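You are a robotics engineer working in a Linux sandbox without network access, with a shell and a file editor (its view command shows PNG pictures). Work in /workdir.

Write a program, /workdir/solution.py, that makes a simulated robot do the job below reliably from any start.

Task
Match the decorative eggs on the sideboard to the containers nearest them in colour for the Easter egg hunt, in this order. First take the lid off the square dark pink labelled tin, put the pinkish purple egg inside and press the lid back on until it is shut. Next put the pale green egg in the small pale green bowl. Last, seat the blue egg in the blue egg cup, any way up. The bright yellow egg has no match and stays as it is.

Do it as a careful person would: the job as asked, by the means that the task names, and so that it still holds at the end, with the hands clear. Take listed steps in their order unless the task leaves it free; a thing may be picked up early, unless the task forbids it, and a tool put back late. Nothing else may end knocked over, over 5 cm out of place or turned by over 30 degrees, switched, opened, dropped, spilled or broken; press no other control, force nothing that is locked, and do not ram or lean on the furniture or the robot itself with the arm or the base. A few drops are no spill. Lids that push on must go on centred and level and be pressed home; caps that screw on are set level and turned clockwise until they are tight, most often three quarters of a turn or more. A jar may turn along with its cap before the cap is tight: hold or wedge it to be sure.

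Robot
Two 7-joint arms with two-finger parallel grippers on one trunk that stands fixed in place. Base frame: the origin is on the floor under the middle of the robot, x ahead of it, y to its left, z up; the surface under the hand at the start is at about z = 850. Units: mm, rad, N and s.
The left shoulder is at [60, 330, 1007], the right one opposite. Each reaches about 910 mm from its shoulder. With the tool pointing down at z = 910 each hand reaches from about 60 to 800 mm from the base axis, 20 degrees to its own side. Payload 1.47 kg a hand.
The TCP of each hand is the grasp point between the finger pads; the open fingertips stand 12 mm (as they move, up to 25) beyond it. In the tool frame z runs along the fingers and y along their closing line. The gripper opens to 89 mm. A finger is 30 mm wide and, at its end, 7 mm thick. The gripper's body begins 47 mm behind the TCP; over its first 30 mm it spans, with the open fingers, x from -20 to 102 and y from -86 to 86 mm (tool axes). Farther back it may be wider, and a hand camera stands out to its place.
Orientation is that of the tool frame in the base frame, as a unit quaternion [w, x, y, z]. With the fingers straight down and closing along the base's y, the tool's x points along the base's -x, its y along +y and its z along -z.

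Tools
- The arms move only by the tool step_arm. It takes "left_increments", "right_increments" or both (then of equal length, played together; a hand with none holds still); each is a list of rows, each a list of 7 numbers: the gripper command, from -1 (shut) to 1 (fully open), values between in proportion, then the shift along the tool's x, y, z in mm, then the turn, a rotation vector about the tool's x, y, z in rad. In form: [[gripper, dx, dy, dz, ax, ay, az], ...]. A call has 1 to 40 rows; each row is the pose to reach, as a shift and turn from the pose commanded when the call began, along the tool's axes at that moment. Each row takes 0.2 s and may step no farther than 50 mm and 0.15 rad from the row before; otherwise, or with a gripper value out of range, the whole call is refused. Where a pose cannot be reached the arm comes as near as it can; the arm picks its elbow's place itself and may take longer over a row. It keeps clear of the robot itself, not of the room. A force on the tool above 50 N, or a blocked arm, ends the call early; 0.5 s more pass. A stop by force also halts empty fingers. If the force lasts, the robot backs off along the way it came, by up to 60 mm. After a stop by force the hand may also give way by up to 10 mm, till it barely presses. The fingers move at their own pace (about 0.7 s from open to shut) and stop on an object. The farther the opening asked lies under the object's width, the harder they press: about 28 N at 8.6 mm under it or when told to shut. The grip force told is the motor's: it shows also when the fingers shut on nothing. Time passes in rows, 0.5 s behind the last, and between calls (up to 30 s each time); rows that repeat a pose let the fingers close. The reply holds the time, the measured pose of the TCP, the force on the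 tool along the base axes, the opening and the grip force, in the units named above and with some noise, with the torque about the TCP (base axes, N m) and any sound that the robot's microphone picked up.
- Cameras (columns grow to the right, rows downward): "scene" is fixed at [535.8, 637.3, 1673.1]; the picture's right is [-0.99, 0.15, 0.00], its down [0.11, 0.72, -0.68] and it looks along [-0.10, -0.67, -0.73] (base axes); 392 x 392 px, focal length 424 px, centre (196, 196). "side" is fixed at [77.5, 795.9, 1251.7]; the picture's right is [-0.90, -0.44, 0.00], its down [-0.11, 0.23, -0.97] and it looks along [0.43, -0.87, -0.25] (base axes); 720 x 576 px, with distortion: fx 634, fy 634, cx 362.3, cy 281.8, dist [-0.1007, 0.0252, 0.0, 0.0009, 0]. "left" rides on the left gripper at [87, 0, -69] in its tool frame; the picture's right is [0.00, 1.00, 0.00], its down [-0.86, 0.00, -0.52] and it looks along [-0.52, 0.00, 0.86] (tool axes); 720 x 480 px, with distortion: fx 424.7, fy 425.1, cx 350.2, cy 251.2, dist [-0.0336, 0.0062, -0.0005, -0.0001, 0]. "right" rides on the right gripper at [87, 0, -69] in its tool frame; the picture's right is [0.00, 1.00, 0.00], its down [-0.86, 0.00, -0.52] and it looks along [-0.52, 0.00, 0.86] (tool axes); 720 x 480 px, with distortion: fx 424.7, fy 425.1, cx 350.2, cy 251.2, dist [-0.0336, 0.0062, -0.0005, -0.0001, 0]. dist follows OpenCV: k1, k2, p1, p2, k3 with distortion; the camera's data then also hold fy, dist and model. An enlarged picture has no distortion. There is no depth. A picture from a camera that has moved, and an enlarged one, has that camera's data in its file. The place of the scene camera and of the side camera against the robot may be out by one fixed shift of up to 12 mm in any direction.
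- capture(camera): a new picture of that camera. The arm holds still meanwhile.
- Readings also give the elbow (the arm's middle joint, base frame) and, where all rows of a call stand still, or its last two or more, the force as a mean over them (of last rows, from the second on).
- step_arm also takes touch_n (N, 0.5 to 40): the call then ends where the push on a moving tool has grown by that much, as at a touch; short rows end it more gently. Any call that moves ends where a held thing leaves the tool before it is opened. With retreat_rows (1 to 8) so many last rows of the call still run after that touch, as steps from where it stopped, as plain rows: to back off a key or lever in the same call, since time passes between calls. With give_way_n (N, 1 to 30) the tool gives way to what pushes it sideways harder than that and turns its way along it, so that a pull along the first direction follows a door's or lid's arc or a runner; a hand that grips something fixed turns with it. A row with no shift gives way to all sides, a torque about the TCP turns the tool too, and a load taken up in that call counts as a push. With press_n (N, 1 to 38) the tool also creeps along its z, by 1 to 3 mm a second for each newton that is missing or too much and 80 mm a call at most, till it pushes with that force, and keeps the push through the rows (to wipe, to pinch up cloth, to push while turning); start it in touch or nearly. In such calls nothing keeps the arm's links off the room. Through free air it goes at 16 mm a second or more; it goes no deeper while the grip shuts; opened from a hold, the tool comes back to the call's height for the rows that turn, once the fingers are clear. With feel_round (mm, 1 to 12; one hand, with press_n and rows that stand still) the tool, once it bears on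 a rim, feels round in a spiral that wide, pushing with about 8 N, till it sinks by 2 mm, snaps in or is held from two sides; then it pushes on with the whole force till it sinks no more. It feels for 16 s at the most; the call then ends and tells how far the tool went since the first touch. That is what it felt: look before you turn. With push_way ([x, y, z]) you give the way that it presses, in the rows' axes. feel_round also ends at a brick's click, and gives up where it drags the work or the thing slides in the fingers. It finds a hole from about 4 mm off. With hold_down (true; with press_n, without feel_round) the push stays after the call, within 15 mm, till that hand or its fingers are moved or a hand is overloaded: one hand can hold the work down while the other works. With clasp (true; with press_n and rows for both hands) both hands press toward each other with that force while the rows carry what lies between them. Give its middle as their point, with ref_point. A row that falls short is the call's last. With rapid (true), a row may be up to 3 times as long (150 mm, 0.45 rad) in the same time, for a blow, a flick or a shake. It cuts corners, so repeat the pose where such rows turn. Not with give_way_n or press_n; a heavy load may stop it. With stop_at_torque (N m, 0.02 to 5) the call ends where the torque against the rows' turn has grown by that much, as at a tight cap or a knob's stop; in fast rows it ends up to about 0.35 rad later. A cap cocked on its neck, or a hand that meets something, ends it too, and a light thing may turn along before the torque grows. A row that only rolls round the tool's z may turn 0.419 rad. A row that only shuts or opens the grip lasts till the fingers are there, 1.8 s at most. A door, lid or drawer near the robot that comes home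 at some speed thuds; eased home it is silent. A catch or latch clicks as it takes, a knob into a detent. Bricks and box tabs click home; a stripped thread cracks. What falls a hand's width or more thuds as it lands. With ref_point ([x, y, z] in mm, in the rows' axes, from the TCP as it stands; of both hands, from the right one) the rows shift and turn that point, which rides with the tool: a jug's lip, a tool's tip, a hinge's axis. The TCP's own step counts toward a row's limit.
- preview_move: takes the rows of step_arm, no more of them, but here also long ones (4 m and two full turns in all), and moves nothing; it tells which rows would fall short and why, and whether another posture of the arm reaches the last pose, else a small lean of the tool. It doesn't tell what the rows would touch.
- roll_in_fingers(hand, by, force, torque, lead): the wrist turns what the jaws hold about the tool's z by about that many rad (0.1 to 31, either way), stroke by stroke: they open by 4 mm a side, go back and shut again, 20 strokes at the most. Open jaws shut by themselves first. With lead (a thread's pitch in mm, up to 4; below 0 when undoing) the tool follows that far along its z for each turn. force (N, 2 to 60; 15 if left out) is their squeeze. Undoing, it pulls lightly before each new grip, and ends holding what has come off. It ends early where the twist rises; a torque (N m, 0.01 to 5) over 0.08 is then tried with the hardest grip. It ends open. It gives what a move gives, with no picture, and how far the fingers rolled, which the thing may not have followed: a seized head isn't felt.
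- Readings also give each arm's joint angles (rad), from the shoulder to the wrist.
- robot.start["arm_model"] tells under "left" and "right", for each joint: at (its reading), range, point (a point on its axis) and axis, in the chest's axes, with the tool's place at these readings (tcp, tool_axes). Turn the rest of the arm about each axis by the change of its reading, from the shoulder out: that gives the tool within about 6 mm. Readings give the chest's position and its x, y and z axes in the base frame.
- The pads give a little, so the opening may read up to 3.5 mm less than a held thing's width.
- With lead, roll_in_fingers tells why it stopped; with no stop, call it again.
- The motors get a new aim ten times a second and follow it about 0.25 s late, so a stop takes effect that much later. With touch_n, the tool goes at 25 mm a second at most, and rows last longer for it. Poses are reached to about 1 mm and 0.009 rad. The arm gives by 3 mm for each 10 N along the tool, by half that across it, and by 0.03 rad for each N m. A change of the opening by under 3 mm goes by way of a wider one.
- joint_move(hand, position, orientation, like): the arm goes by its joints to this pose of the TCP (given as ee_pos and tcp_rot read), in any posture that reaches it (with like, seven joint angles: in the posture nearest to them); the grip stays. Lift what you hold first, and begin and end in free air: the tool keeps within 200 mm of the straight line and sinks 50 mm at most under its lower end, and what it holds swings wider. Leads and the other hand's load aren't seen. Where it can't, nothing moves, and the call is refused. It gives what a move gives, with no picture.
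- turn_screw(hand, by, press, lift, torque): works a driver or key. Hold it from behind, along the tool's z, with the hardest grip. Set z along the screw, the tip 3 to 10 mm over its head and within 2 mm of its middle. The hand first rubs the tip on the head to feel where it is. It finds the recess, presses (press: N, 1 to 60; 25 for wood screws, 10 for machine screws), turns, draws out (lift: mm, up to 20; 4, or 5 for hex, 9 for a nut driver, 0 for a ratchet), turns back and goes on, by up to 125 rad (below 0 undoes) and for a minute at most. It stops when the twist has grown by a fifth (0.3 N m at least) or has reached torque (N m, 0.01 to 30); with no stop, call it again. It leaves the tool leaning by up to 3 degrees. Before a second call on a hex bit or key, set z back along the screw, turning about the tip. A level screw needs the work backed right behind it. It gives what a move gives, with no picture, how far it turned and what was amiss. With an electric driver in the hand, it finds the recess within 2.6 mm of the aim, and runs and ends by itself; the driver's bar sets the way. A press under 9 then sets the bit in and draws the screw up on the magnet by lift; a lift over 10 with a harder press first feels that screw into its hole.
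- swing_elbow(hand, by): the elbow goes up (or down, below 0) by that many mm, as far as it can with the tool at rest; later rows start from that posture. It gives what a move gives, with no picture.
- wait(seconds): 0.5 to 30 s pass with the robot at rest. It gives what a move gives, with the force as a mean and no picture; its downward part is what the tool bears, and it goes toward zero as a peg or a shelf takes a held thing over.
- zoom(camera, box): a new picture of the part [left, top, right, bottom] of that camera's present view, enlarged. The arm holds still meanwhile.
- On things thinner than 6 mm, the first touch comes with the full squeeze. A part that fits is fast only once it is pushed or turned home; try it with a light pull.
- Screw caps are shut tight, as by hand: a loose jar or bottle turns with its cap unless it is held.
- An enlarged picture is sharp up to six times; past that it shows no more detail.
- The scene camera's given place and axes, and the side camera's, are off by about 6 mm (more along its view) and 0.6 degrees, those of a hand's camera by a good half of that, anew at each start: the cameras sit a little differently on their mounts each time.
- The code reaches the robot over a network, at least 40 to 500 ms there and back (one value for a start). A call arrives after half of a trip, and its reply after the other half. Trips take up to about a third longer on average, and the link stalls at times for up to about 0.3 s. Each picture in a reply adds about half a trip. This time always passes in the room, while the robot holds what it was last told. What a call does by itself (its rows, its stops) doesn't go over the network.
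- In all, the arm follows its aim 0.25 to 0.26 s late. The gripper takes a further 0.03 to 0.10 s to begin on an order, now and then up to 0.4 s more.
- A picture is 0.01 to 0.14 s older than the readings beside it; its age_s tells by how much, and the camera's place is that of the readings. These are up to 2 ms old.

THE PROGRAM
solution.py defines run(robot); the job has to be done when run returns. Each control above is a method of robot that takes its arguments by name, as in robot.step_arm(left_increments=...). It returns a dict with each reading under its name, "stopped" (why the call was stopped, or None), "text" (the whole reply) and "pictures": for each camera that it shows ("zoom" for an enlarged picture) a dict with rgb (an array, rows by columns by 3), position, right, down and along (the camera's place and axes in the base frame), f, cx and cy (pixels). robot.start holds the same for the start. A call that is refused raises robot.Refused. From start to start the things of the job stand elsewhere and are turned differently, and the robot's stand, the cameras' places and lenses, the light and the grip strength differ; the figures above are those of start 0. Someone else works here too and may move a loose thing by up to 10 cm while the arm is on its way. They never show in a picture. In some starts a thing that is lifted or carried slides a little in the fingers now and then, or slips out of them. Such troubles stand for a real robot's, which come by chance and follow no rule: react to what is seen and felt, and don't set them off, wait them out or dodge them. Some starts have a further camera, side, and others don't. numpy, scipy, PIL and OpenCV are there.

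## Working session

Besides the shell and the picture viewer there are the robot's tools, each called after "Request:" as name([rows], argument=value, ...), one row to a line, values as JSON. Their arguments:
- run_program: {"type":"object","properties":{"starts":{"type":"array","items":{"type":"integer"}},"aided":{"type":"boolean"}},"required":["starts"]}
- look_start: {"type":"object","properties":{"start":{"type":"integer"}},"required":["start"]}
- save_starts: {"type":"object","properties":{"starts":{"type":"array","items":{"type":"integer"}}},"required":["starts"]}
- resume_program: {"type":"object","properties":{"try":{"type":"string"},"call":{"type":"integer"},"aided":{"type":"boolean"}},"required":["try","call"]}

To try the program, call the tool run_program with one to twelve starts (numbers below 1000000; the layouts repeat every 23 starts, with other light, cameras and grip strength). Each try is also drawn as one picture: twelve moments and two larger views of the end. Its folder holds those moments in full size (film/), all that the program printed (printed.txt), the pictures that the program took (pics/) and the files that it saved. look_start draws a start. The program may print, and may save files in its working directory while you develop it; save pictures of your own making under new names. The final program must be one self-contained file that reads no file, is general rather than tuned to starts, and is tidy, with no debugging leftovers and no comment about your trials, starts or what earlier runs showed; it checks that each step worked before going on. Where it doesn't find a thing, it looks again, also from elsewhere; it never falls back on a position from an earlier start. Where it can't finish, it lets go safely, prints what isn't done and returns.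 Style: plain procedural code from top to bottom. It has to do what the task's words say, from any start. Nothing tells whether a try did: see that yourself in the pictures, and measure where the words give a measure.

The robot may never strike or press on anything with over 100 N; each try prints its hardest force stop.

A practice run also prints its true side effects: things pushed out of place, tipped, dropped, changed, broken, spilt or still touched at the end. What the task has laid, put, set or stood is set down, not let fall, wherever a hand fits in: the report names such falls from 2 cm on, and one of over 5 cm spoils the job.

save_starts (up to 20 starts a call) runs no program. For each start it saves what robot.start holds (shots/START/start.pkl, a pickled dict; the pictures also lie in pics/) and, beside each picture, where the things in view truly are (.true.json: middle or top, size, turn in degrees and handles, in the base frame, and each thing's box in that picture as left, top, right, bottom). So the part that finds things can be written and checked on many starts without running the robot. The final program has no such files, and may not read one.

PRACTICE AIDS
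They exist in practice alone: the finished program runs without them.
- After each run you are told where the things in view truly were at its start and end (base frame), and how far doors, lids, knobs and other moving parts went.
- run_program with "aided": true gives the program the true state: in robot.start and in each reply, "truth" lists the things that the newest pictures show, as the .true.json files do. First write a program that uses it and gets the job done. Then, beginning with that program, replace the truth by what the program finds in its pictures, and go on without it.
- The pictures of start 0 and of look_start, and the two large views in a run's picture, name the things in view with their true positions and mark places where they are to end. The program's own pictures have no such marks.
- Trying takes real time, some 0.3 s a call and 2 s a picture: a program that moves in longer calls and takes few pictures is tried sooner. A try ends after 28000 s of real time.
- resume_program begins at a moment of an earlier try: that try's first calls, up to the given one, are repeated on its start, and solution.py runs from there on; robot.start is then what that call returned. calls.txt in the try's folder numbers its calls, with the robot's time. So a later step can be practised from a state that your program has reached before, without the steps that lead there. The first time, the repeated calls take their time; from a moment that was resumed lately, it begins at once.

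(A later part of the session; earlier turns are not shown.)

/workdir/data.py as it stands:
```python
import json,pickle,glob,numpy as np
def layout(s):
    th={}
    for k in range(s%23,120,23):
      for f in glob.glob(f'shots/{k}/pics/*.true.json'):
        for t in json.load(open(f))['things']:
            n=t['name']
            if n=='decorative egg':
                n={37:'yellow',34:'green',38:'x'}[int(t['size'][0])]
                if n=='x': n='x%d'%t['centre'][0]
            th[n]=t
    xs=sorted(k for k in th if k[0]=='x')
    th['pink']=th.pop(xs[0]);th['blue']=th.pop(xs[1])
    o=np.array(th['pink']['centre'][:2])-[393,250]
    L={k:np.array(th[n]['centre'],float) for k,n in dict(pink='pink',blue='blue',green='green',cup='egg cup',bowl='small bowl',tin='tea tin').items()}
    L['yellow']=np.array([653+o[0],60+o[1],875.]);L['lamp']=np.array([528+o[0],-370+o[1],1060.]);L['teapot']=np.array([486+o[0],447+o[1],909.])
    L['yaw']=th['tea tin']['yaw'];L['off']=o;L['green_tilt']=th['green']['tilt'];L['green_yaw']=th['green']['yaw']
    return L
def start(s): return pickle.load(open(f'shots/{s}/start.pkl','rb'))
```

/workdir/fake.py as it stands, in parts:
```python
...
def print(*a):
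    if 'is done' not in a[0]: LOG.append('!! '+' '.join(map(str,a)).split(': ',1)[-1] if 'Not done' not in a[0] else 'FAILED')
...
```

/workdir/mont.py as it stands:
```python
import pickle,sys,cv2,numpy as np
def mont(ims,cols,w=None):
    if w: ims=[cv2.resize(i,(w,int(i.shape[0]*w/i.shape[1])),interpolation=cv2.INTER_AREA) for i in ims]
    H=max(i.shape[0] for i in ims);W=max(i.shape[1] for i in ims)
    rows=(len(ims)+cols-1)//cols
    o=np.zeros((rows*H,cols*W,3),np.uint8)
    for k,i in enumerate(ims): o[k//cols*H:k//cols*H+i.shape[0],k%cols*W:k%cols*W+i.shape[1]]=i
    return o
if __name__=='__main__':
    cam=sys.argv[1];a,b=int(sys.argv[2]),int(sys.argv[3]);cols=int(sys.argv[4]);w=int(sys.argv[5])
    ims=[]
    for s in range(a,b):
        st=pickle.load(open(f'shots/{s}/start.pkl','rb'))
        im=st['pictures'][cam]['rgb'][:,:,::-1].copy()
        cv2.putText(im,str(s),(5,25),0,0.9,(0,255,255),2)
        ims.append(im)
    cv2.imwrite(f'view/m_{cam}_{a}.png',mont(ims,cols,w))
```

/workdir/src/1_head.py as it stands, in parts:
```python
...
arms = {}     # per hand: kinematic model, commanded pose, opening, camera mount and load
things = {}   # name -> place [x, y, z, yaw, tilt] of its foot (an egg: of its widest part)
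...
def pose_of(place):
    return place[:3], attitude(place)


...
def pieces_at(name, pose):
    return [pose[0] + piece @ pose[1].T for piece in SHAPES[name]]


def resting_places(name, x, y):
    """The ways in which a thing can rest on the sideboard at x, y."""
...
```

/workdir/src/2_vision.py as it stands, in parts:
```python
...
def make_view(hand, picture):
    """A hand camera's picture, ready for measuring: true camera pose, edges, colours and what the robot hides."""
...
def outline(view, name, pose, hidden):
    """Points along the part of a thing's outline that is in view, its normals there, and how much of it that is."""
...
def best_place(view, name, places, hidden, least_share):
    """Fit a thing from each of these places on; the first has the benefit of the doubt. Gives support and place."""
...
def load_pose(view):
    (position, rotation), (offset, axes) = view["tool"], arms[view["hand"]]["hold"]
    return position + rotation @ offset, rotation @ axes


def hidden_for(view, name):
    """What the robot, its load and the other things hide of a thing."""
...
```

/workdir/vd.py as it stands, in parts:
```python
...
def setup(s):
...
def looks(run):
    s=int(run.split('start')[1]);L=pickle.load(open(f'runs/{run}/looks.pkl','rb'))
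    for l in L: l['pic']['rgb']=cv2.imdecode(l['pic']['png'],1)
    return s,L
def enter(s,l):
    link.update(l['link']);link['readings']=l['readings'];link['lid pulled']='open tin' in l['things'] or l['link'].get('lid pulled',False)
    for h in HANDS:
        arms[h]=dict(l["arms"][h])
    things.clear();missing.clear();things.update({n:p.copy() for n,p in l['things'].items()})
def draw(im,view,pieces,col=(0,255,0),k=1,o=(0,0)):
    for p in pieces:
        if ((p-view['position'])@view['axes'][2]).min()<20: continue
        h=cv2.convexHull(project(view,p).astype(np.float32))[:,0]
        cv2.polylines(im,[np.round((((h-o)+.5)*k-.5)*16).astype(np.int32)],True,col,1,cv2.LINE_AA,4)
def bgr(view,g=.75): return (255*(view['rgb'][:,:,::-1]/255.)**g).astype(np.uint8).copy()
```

View /workdir/view/one.jpg

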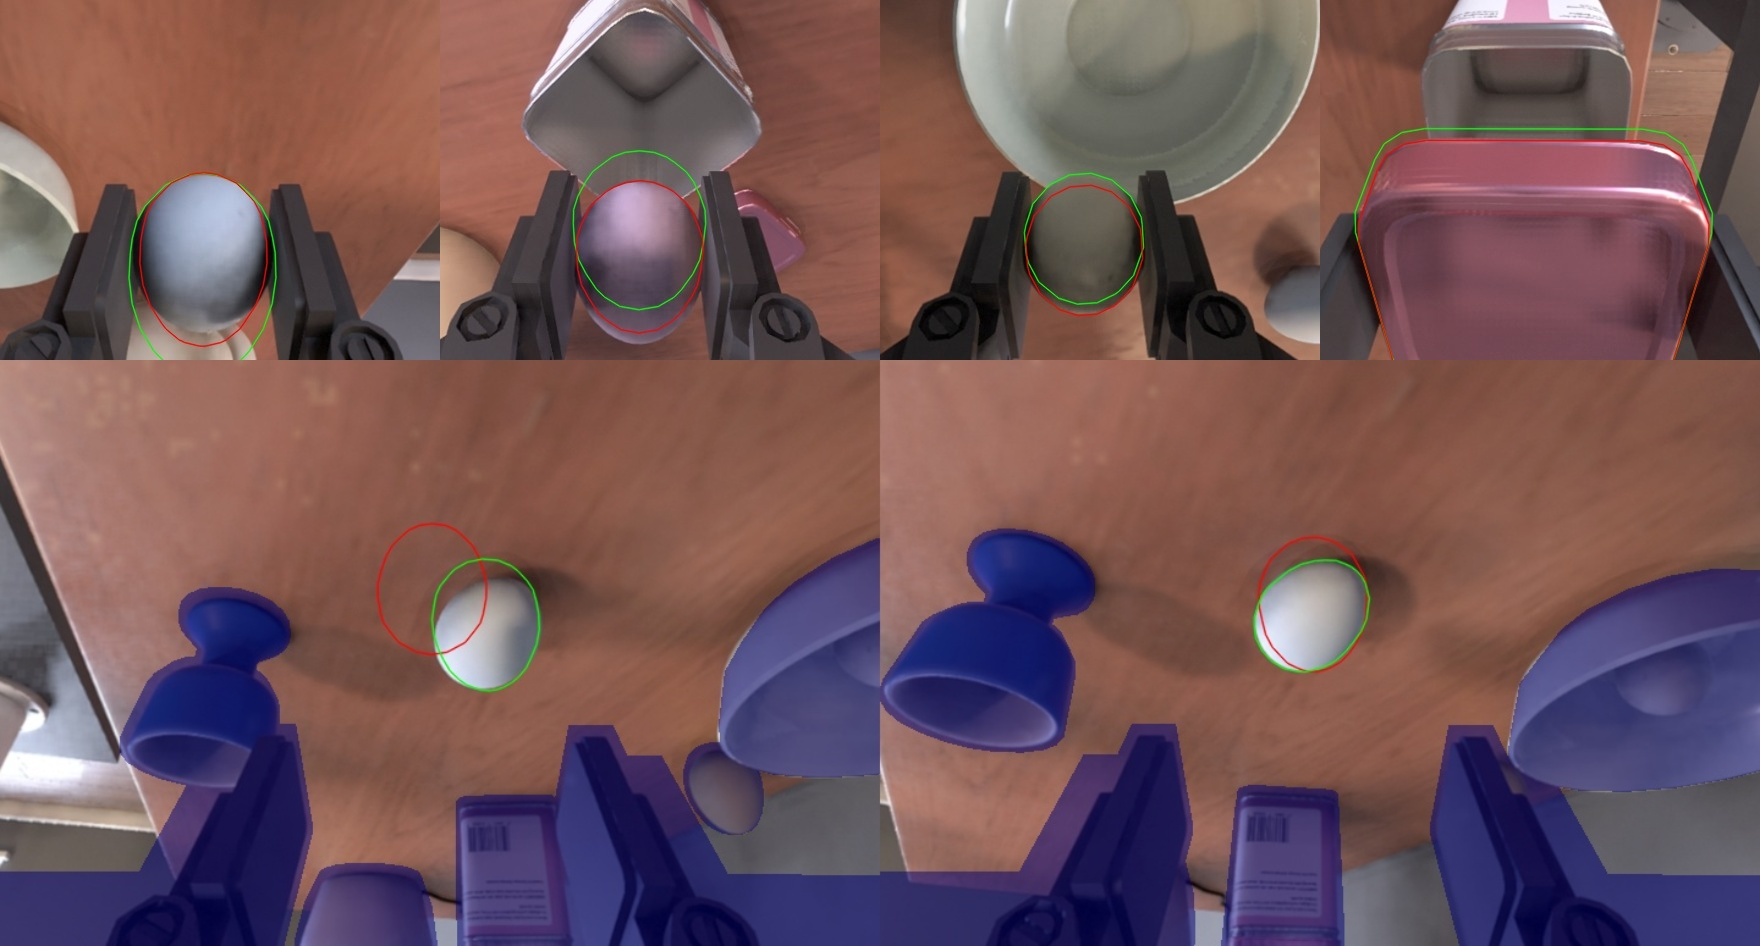

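```bash
cd /workdir && awk '/LOOK 29/,/INSIDE blue/' runs/023_start111/log.txt | grep -v "park" | cut -c1-150; cat > x4.py <<'E'
exec(open('vd.py').read())
ims=[]
for a in sys.argv[1:]:
    run,i=a.split(':');s,L=looks(run);setup(s);l=L[int(i)];enter(s,l);h=l['hand'];n=arms[h]['load'];v=make_view(h,l['pic']);im=bgr(v)
    R=v['tool'][1];print(a,'gravity in tool',-R[2],'egg axis',arms[h]['hold'][1][:,2] if n else None)
    if n: arms[h]['hold']=l['hold'];draw(im,v,pieces_at(n,load_pose(v)),(0,0,255))
    elif l['target']: draw(im,v,pieces_at(l['target'],pose_of(l['after'][l['target']])),(0,0,255))
    ims.append(im[120:,190:530])
cv2.imwrite('view/one.jpg',np.hstack(ims),[1,92])
E
python x4.py 023_start111:{29,30,31,34,35}; cp view/one.jpg view/a.jpg;  python x4.py 023_start112:{8,9,10,11,12}; python -c "
import cv2,numpy as np
cv2.imwrite('view/one.jpg',np.vstack([cv2.imread('view/a.jpg'),cv2.imread('view/one.jpg')]))"
```

```text
 274.2 LOOK 29 l approach bowl0 teap0 blue4
 277.8 123 pick_egg l [412.3  84.4 924.6] e [-1.   0.8  0.1] F [ 0.4 -0.2 -0.5] w 61.6
 280.5 124 pick_egg l [412.   88.7 883.8] e [-0.8  0.8 -0.4] F [ 0.  -1.2  0. ] w 61.6
 282.6 125 set_fingers l [412.   88.6 883.9] e [-0.8  0.7 -0.3] F [0.  0.1 0.2] w 37.4
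 284.9 126 withdraw l [414.3  79.6 964.1] e [ 0.6  0.2 -0.6] F [-0.4 -0.4 -0.1] w 37.4
 284.9 LOOK 30 l take_up bowl5 hold [-9.1 -0.  25.9] d [-9.7 -0.  13.3] [-0.  0. -0.]
 284.9 PRINT CHAOS believed cup [-8.8 80.6]
 288.5 128 approach l [ 272.5   35.1 1027. ] e [-0.7  0.1 -0.1] F [ 1.  -0.9 -0.9] w 37.4
 288.5 LOOK 31 l approach bowl1 LOST cup hold [-9.9  0.3 28. ] d [-0.8  0.3  2.1] [  0.4 -12.8  -2.3]
 288.5 LOOK 32 l overview bowl0 hold [-9.8  0.3 28. ] d [0.1 0.  0. ] [0. 0. 0.]
 288.5 LOOK 33 r overview bowl0 lamp0 NEW cup [291.4  -7.8] shut0 yell0
 294.5 132 approach l [ 286.8  -27.2 1027.7] e [ 0.3  0.1 -0.3] F [ 0.4  0.1 -0.7] w 37.4
 294.5 LOOK 34 l approach cup1 shut0 hold [-9.8  0.3 28. ] d [0.1 0.  0. ] [ 0. -0.  0.]
 299.5 134 set_egg_in l [289.  -20.  963.4] e [-0.3  0.4  0.1] F [ 0.5 -0.6 -0.3] w 37.4
 299.5 LOOK 35 l set_egg_in cup0 hold [-9.8  0.3 28. ] d [0. 0. 0.] [0. 0. 0.]
 302.4 136 set_egg_in l [289.  -20.  963.5] e [-0.5  0.3  0.2] F [0.7 0.2 0.1] w 37.4
 305.5 137 set_egg_in l [289.3 -20.4 942.3] e [-0.2 -0.1  4. ] F [-0.1 -0.1  0.9] w 37.4 stopped in row 10 (left hand): touch; the commanded pose now 
 307.1 138 set_egg_in l [289.4 -20.7 943.5] e [ 0.1 -0.3  0.2] F [ 0.3 -0.4 -0.7] w 37.4
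 308.8 139 set_fingers l [289.4 -20.6 943.4] e [ 0.1 -0.2  0.1] F [0.1 0.1 0.1] w 47.2
 310.3 140 withdraw l [290.4 -20.4 963. ] e [ 1.1 -0.  -0.3] F [0.  0.1 0.1] w 47.2
 312.4 141 withdraw l [ 286.1  -27.3 1028.1] e [-0.4  0.   0.1] F [ 1.1  0.2 -0.5] w 47.2
 312.4 LOOK 36 l set_egg_in cup1 shut0
 312.4 INSIDE blue True
023_start111:29 gravity in tool [ 0.26 -0.    0.97] egg axis None
023_start111:30 gravity in tool [0.26 0.   0.97] egg axis [-0.26  0.   -0.97]
023_start111:31 gravity in tool [ 0.26 -0.    0.97] egg axis [-0.26  0.   -0.97]
023_start111:34 gravity in tool [ 0.09 -0.    1.  ] egg axis [-0.04  0.01 -1.  ]
023_start111:35 gravity in tool [ 0.09 -0.    1.  ] egg axis [-0.04  0.01 -1.  ]
023_start112:8 gravity in tool [ 0. -0.  1.] egg axis None
023_start112:9 gravity in tool [-0.  0.  1.] egg axis [-1.  0. -0.]
023_start112:10 gravity in tool [0.01 0.   1.  ] egg axis [-1. -0.  0.]
023_start112:11 gravity in tool [-0.  0.  1.] egg axis [-1. -0.  0.]
023_start112:12 gravity in tool [-0.  0.  1.] egg axis None
```

View /workdir/view/one.jpg

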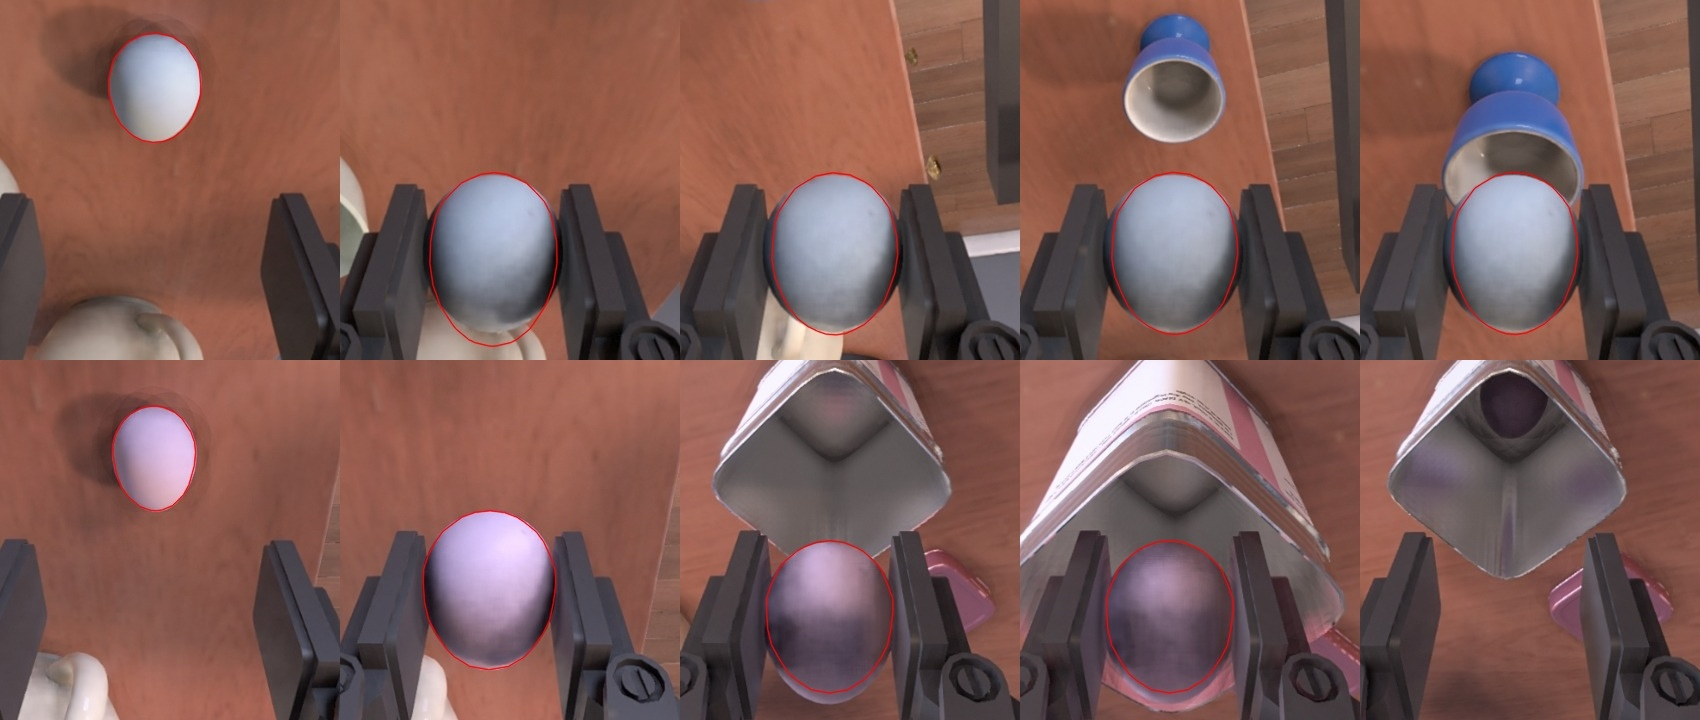

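```bash
cd /workdir && cat > x5.py <<'E'
exec(open('vd.py').read())
# per view: support of the best lying fit minus that of the standing fit
out=[]
for run in sys.argv[1:]:
    s,L=looks(run);setup(s);TR=TT[s%23][0];rec={}
    for i,l in enumerate(L):
        if 'after' not in l: continue
        ns=[n for n in ('pink','blue','green') if n in l['seen'] and n in l['after'] and np.linalg.norm((l['after'][n]-TR[n])[:2])<12]
        if not ns: continue
        enter(s,l);things.clear();things.update(l['after']);v=make_view(l['hand'],l['pic'])
        for n in ns:
            hid=hidden_for(v,n);P=resting_places(n,*l['after'][n][:2]);sh=outline(v,n,pose_of(things[n]),hid)[2]
            if sh<.7 and n!=l.get('target'): continue
            a,pa=best_place(v,n,P[:1],hid,.45);b,pb=best_place(v,n,P[1:],hid,.45)
            rec.setdefault(n,[]).append(f"{100*(b-a+.01)*(1 if TR[n][4]>1 else -1):.0f}"+('T' if n==l.get('target') else '')+('!' if abs(l['after'][n][4]-TR[n][4])>1 else ''))
    print(run,' || '.join(n+' '+' '.join(rec[n]) for n in rec),flush=True)
E
export OMP_NUM_THREADS=1; (python x5.py $(ls runs | grep ^022) > /tmp/r1.txt & python x5.py $(ls runs | grep ^023) > /tmp/r2.txt; wait); cat /tmp/r1.txt /tmp/r2.txt
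```

```text
022_start100 pink 16 3 14 7 31T || blue 13 11 13 10 12 10 12 10 39 38 10 26T || green -1 -1 -1 25T
022_start101 pink 16 16 22T || blue 13 5 13 6 14 14 6 13 7 38 13 6 28T || green -0 -1 -1 -1 -1 -1 -1 -1 -1 23T
022_start102 pink 16 6 29 25 16 6 23T || blue 12 10 2 12 10 13 12 9 4 4 13 10 13 10 25T || green -1 -1 0 -1 -2 -1 1 1 -0 -1 6T
022_start103 pink 15 14 22T || blue 12 7 12 7 4 7 5 5 4 5 27T || green -1 -1 -1 7 -1 -1 -1 -1 -1 24T
022_start104 pink 16 4 16 4 22T || blue 13 10 13 10 13 11 13 10 36 36 13 10 0T || green 0 -1 -1 0 -1 -1 -0 0 -1 -1 0 -1 25T
022_start105 pink 17 6 17 5 22T || blue 13 11 12 10 12 10 12 10 13 10 25T || green -1 -1 1 1 -0 -1 -0 -0 -1 -1 -1 -1 23T
022_start106 pink 14 7 15 7 23T || blue 10 12 11 12 11 11 11 12 12 25T || green -1 -1 1 1 1 -1 25T
022_start107 pink 14 8 14 9 23T || blue 11 13 10 13 -1 2 10 13 10 13 42 43 11 14 25T || green -1 12 -1 -1 25T
022_start108 pink 15 9 15 10 23T || blue 10 13 10 13 10 13 10 12 10 12 33T || green -1 -1 13 -1 24T
022_start109 pink 17 15 31T || blue 12 11 11 10 12 10 12 11 12 11 28T || green -1 15 -1 6 7 -1 26T
022_start11 pink 14 15 22T || blue 11 9 12 8 11 7 11 8 11 8 26T || green -1 -1 -0 -1 -1 -1 -1 -1 23T
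022_start22 pink 15 5 15 3 31T || blue 12 9 12 9 12 9 13 10 12 10 12 10 12T || green -1 -1 1 2 -1 -2 31 0 -1 17T
023_start11 pink 14 15 22T || blue 11 8 11 8 12 8 12 7 11 7 27T || green -1 -1 -0 -0 -1 -1 -0 -1 24T
023_start110 pink 16 5 17 6 17 5 32T 21T || blue 12 11 12 11 12 11 12 11 12 11 36 37 12 11 26T || green -1 -1 -1 0 -1 -1 -1 25T 27T
023_start111 pink 17 18 17T 23T || blue 13 12 10 13 12 9 21 9 13 12 13 13 30 28 28 14 12 -1T! || green -0 -1 0 -1 4 20 8 -0 -1 -0 0 -1 23T
023_start112 pink 17 4 16 7 23T || blue 14 10 13 10 17 10 17 12 27 26 17 12 24T || green -1 -1 11 13 -1 16 16 -1 -1 25T
023_start113 pink 16 11 24 16 3 22T || blue 12 10 16 26 17 12 10 12 10 12 10 0 2 12 10 36T || green -1 -1 4 0 1 1 -1 -1 -1 -1 -1 -1 23T
023_start114 pink 14 5 14 3 31T || blue 13 9 12 9 13 12 10 12 9 12 10 0T || green -1 -1 3 3 0 1 -1 21 -1 -1 23T
023_start115 pink 16 16 24T || blue 13 7 21 13 8 14 4 14 6 14 7 16T 25T || green -1 -1 -0 -1 0 0 -0 -1 22T
023_start116 pink 15 15 23T || blue 13 4 40 22 13 7 14 13 7 3 13 6 29 31 14 6 27T || green -1 -1 -1 -1 -0 11 13 -1 -1 -1 -1 26T
023_start117 pink 17 6 17 7 24 1 29 21 18 7 22T || blue 11 13 11 13 6 29 19 11 13 22 22 11 13 11 14 11 13 38 42 11 13 43T -1T || green 16 18 3 1 15T 17T
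023_start22 pink 15 4 15 5 31T || blue 12 11 12 9 12 10 12 9 12 10 40 5 9 26T || green -1 -1 1 2 -1 -1 -1 23T
```

```bash
cd /workdir && cat build.sh && wc -l src/*.py && cat src/1_head.py
```

```text
cd /workdir; B="src/1_head.py src/2_vision.py src/3_motion.py src/4_task.py"
case $1 in final) cat $B;; log) cat $B src/8_log.py;; chaos) cat $B src/8_log.py; echo "CHAOS_MOVES, CHAOS_SLIP = $2, $3"; cat src/7_chaos.py;; esac > solution.py
  157 src/1_head.py
  377 src/2_vision.py
  309 src/3_motion.py
  588 src/4_task.py
   24 src/7_chaos.py
   57 src/8_log.py
   34 src/9_truth.py
 1546 total
"""Match the decorative eggs to their containers.

The left hand holds the tin while the right hand pulls the lid off and keeps it. The left hand
lowers the pink egg into the tin, the right hand presses the lid home, and the left hand then sets
the green egg in the bowl and stands the blue egg in the egg cup.

Things are found by fitting their outlines to the pictures of the hand cameras. Every move is first
simulated with a model of the arm and checked against what was found. Units: mm, rad, N.
"""
import itertools

import cv2
import numpy as np
from scipy.sparse.csgraph import dijkstra
from scipy.spatial.distance import cdist
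from scipy.spatial.transform import Rotation

HANDS = ("left", "right")
SIDES = {"left": 1, "right": -1}
UP = np.array([0.0, 0.0, 1.0])
TABLE = 850.0
TABLE_DEPTH = 460.0
OPEN = 89.0
TIN_WIDTH, TIN_HEIGHT = 74.0, 113.0
TIN_WEIGHT = 2.7
LID_WIDTH, LID_HEIGHT, LID_SEAT = 82.0, 18.0, 98.0
CUP_HEIGHT = 62.0
BOWL_FLOOR = 6.0
EGGS = {"pink": (37.5, 50.0), "blue": (37.5, 50.0), "green": (33.0, 44.0), "yellow": (36.0, 50.0)}
BLUNT_SHARE = 0.43
ATTEMPTS = 5
TIN_SHIFT = 38.0
TINS = ("shut tin", "open tin")
ORNAMENTS = ("lamp", "teapot")
HOMES = {"pink": "open tin", "green": "bowl", "blue": "cup"}
GOALS = {"pink": "the pink egg in the tin", "lid": "the lid pressed back on",
         "green": "the green egg in the bowl", "blue": "the blue egg in the egg cup"}
# Where to try the lid on the rim, the likeliest first: along the fingers' pads, across them, and turned.
TAPS = sorted(itertools.product((0, -1.4, 1.4, -2.8, 2.8), (0, 1.3, -1.3), (0, 0.02, -0.02)),
              key=lambda tap: np.linalg.norm(np.divide(tap, (1.3, 0.9, 0.013))))[:33]

# Round things as stacks of convex pieces, each a list of (radius, height).
PROFILES = {
    "bowl": [[(32, 0), (46, 8), (61, 25), (69, 46)]],
    "lamp": [[(56, 0), (70, 35), (76, 75), (70, 120), (35, 200)], [(130, 220), (105, 420)]],
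    "teapot": [[(45, 0), (66, 30), (70, 58), (62, 92), (42, 116)]],
    "cup": [[(21, 0), (21, 2), (10, 13)], [(10, 13), (10, 26)], [(10, 26), (18, 31), (23, 39), (25, 62)]],
}

link = {}     # the robot, its last readings and the place of the wall
arms = {}     # per hand: kinematic model, commanded pose, opening, camera mount and load
things = {}   # name -> place [x, y, z, yaw, tilt] of its foot (an egg: of its widest part)
missing = {}  # name -> last place of a thing that was not seen there again; the arms still keep clear of it
done = set()  # the eggs that are in their containers, and the lid once it is pressed home
chance = np.random.default_rng(0)


class Trouble(Exception):
    """A step went wrong; it may be tried again from a fresh look."""


class NoWay(Trouble):
    """There is no room for a move, or the present grip does not do for it."""


def holder(name):
    return next((hand for hand in HANDS if arms[hand]["load"] == name), None)


def title(name):
    return name + " egg" if name in EGGS else name.split()[-1]


# ---------------------------------------------------------------- geometry

def turn(vector):
    return Rotation.from_rotvec(vector).as_matrix()


def heading(azimuth):
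    return np.array([np.cos(azimuth), np.sin(azimuth), 0.0])


def wrap(angle, period=2 * np.pi):
    return (angle + period / 2) % period - period / 2


def attitude(place):
    """Axes of a thing: its z leans by the tilt towards the yaw."""
    cy, sy, ct, st = np.cos(place[3]), np.sin(place[3]), np.cos(place[4]), np.sin(place[4])
    return np.array([[cy * ct, -sy, cy * st], [sy * ct, cy, sy * st], [-st, 0.0, ct]])


def fingertip(opening):
    """How far the fingertips stand beyond the TCP; they swing forward as they shut."""
    return np.sqrt(55.0 ** 2 - (opening / 2 - 9.0) ** 2) - 30.0


def round_piece(profile, count=20):
    angles = np.linspace(0, 2 * np.pi, count, endpoint=False)
    return np.array([[r * np.cos(a), r * np.sin(a), z] for r, z in profile for a in angles])


def square_piece(width, corner, heights):
    points = [(width / 2 - corner) * np.sqrt(2) * heading(np.pi / 4 + k * np.pi / 2)
              + corner * heading(k * np.pi / 2 + a) + z * UP
              for z in heights for k in range(4) for a in np.linspace(0, np.pi / 2, 5)]
    return np.array(points)


def egg_piece(width, length):
    profile = [(width / 2 * np.cos(a), length * np.sin(a) * (BLUNT_SHARE if a < 0 else 1 - BLUNT_SHARE))
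               for a in np.linspace(-1.45, 1.45, 13)]
    return round_piece(profile, 16)


# What shows of each thing, as convex pieces; the larger things come first.
LID_SHAPE = np.vstack([square_piece(77.2, 14, [0.7]), square_piece(75.5, 15, [17.2]), square_piece(71, 14, [18.3])])
TIN_SHAPE = square_piece(73, 12, [0, LID_SEAT])
SHAPES = {**{name: [round_piece(piece) for piece in pieces] for name, pieces in PROFILES.items()},
          "shut tin": [np.vstack([TIN_SHAPE, LID_SHAPE + (LID_SEAT + 1) * UP])],
          "open tin": [np.vstack([TIN_SHAPE, square_piece(71.5, 12, [TIN_HEIGHT + 1.5])])],
          "lid": [LID_SHAPE], **{name: [egg_piece(*size)] for name, size in EGGS.items()}}
CREASES = {"lid": square_piece(75.5, 15, [16])}   # edges that show inside an outline


def pose_of(place):
    return place[:3], attitude(place)


def displaced(pose, move):
    return pose[0] + move[:3], turn(move[3:]) @ pose[1]


def held_like(tool, pose):
    """A thing's offset and axes in the tool frame."""
    return tool[1].T @ (pose[0] - tool[0]), tool[1].T @ pose[1]


def pose_gap(pose, other):
    """How unlike two poses are, in mm; a turn counts by the way it makes at 60 mm."""
    return np.linalg.norm(pose[0] - other[0]) + 60 * Rotation.from_matrix(pose[1].T @ other[1]).magnitude()


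def pieces_at(name, pose):
    return [pose[0] + piece @ pose[1].T for piece in SHAPES[name]]


def resting_places(name, x, y):
    """The ways in which a thing can rest on the sideboard at x, y."""
    if name in EGGS:
        width, length = EGGS[name]
        lying = [[x, y, TABLE + width / 2, yaw, np.pi / 2] for yaw in np.arange(8) * np.pi / 4]
        return np.array([[x, y, TABLE + BLUNT_SHARE * length, 0.0, 0.0]] + lying)
    yaws = [0.0] if name in PROFILES else np.arange(6) * np.pi / 12
    return np.array([[x, y, TABLE, yaw, 0.0] for yaw in yaws])
```

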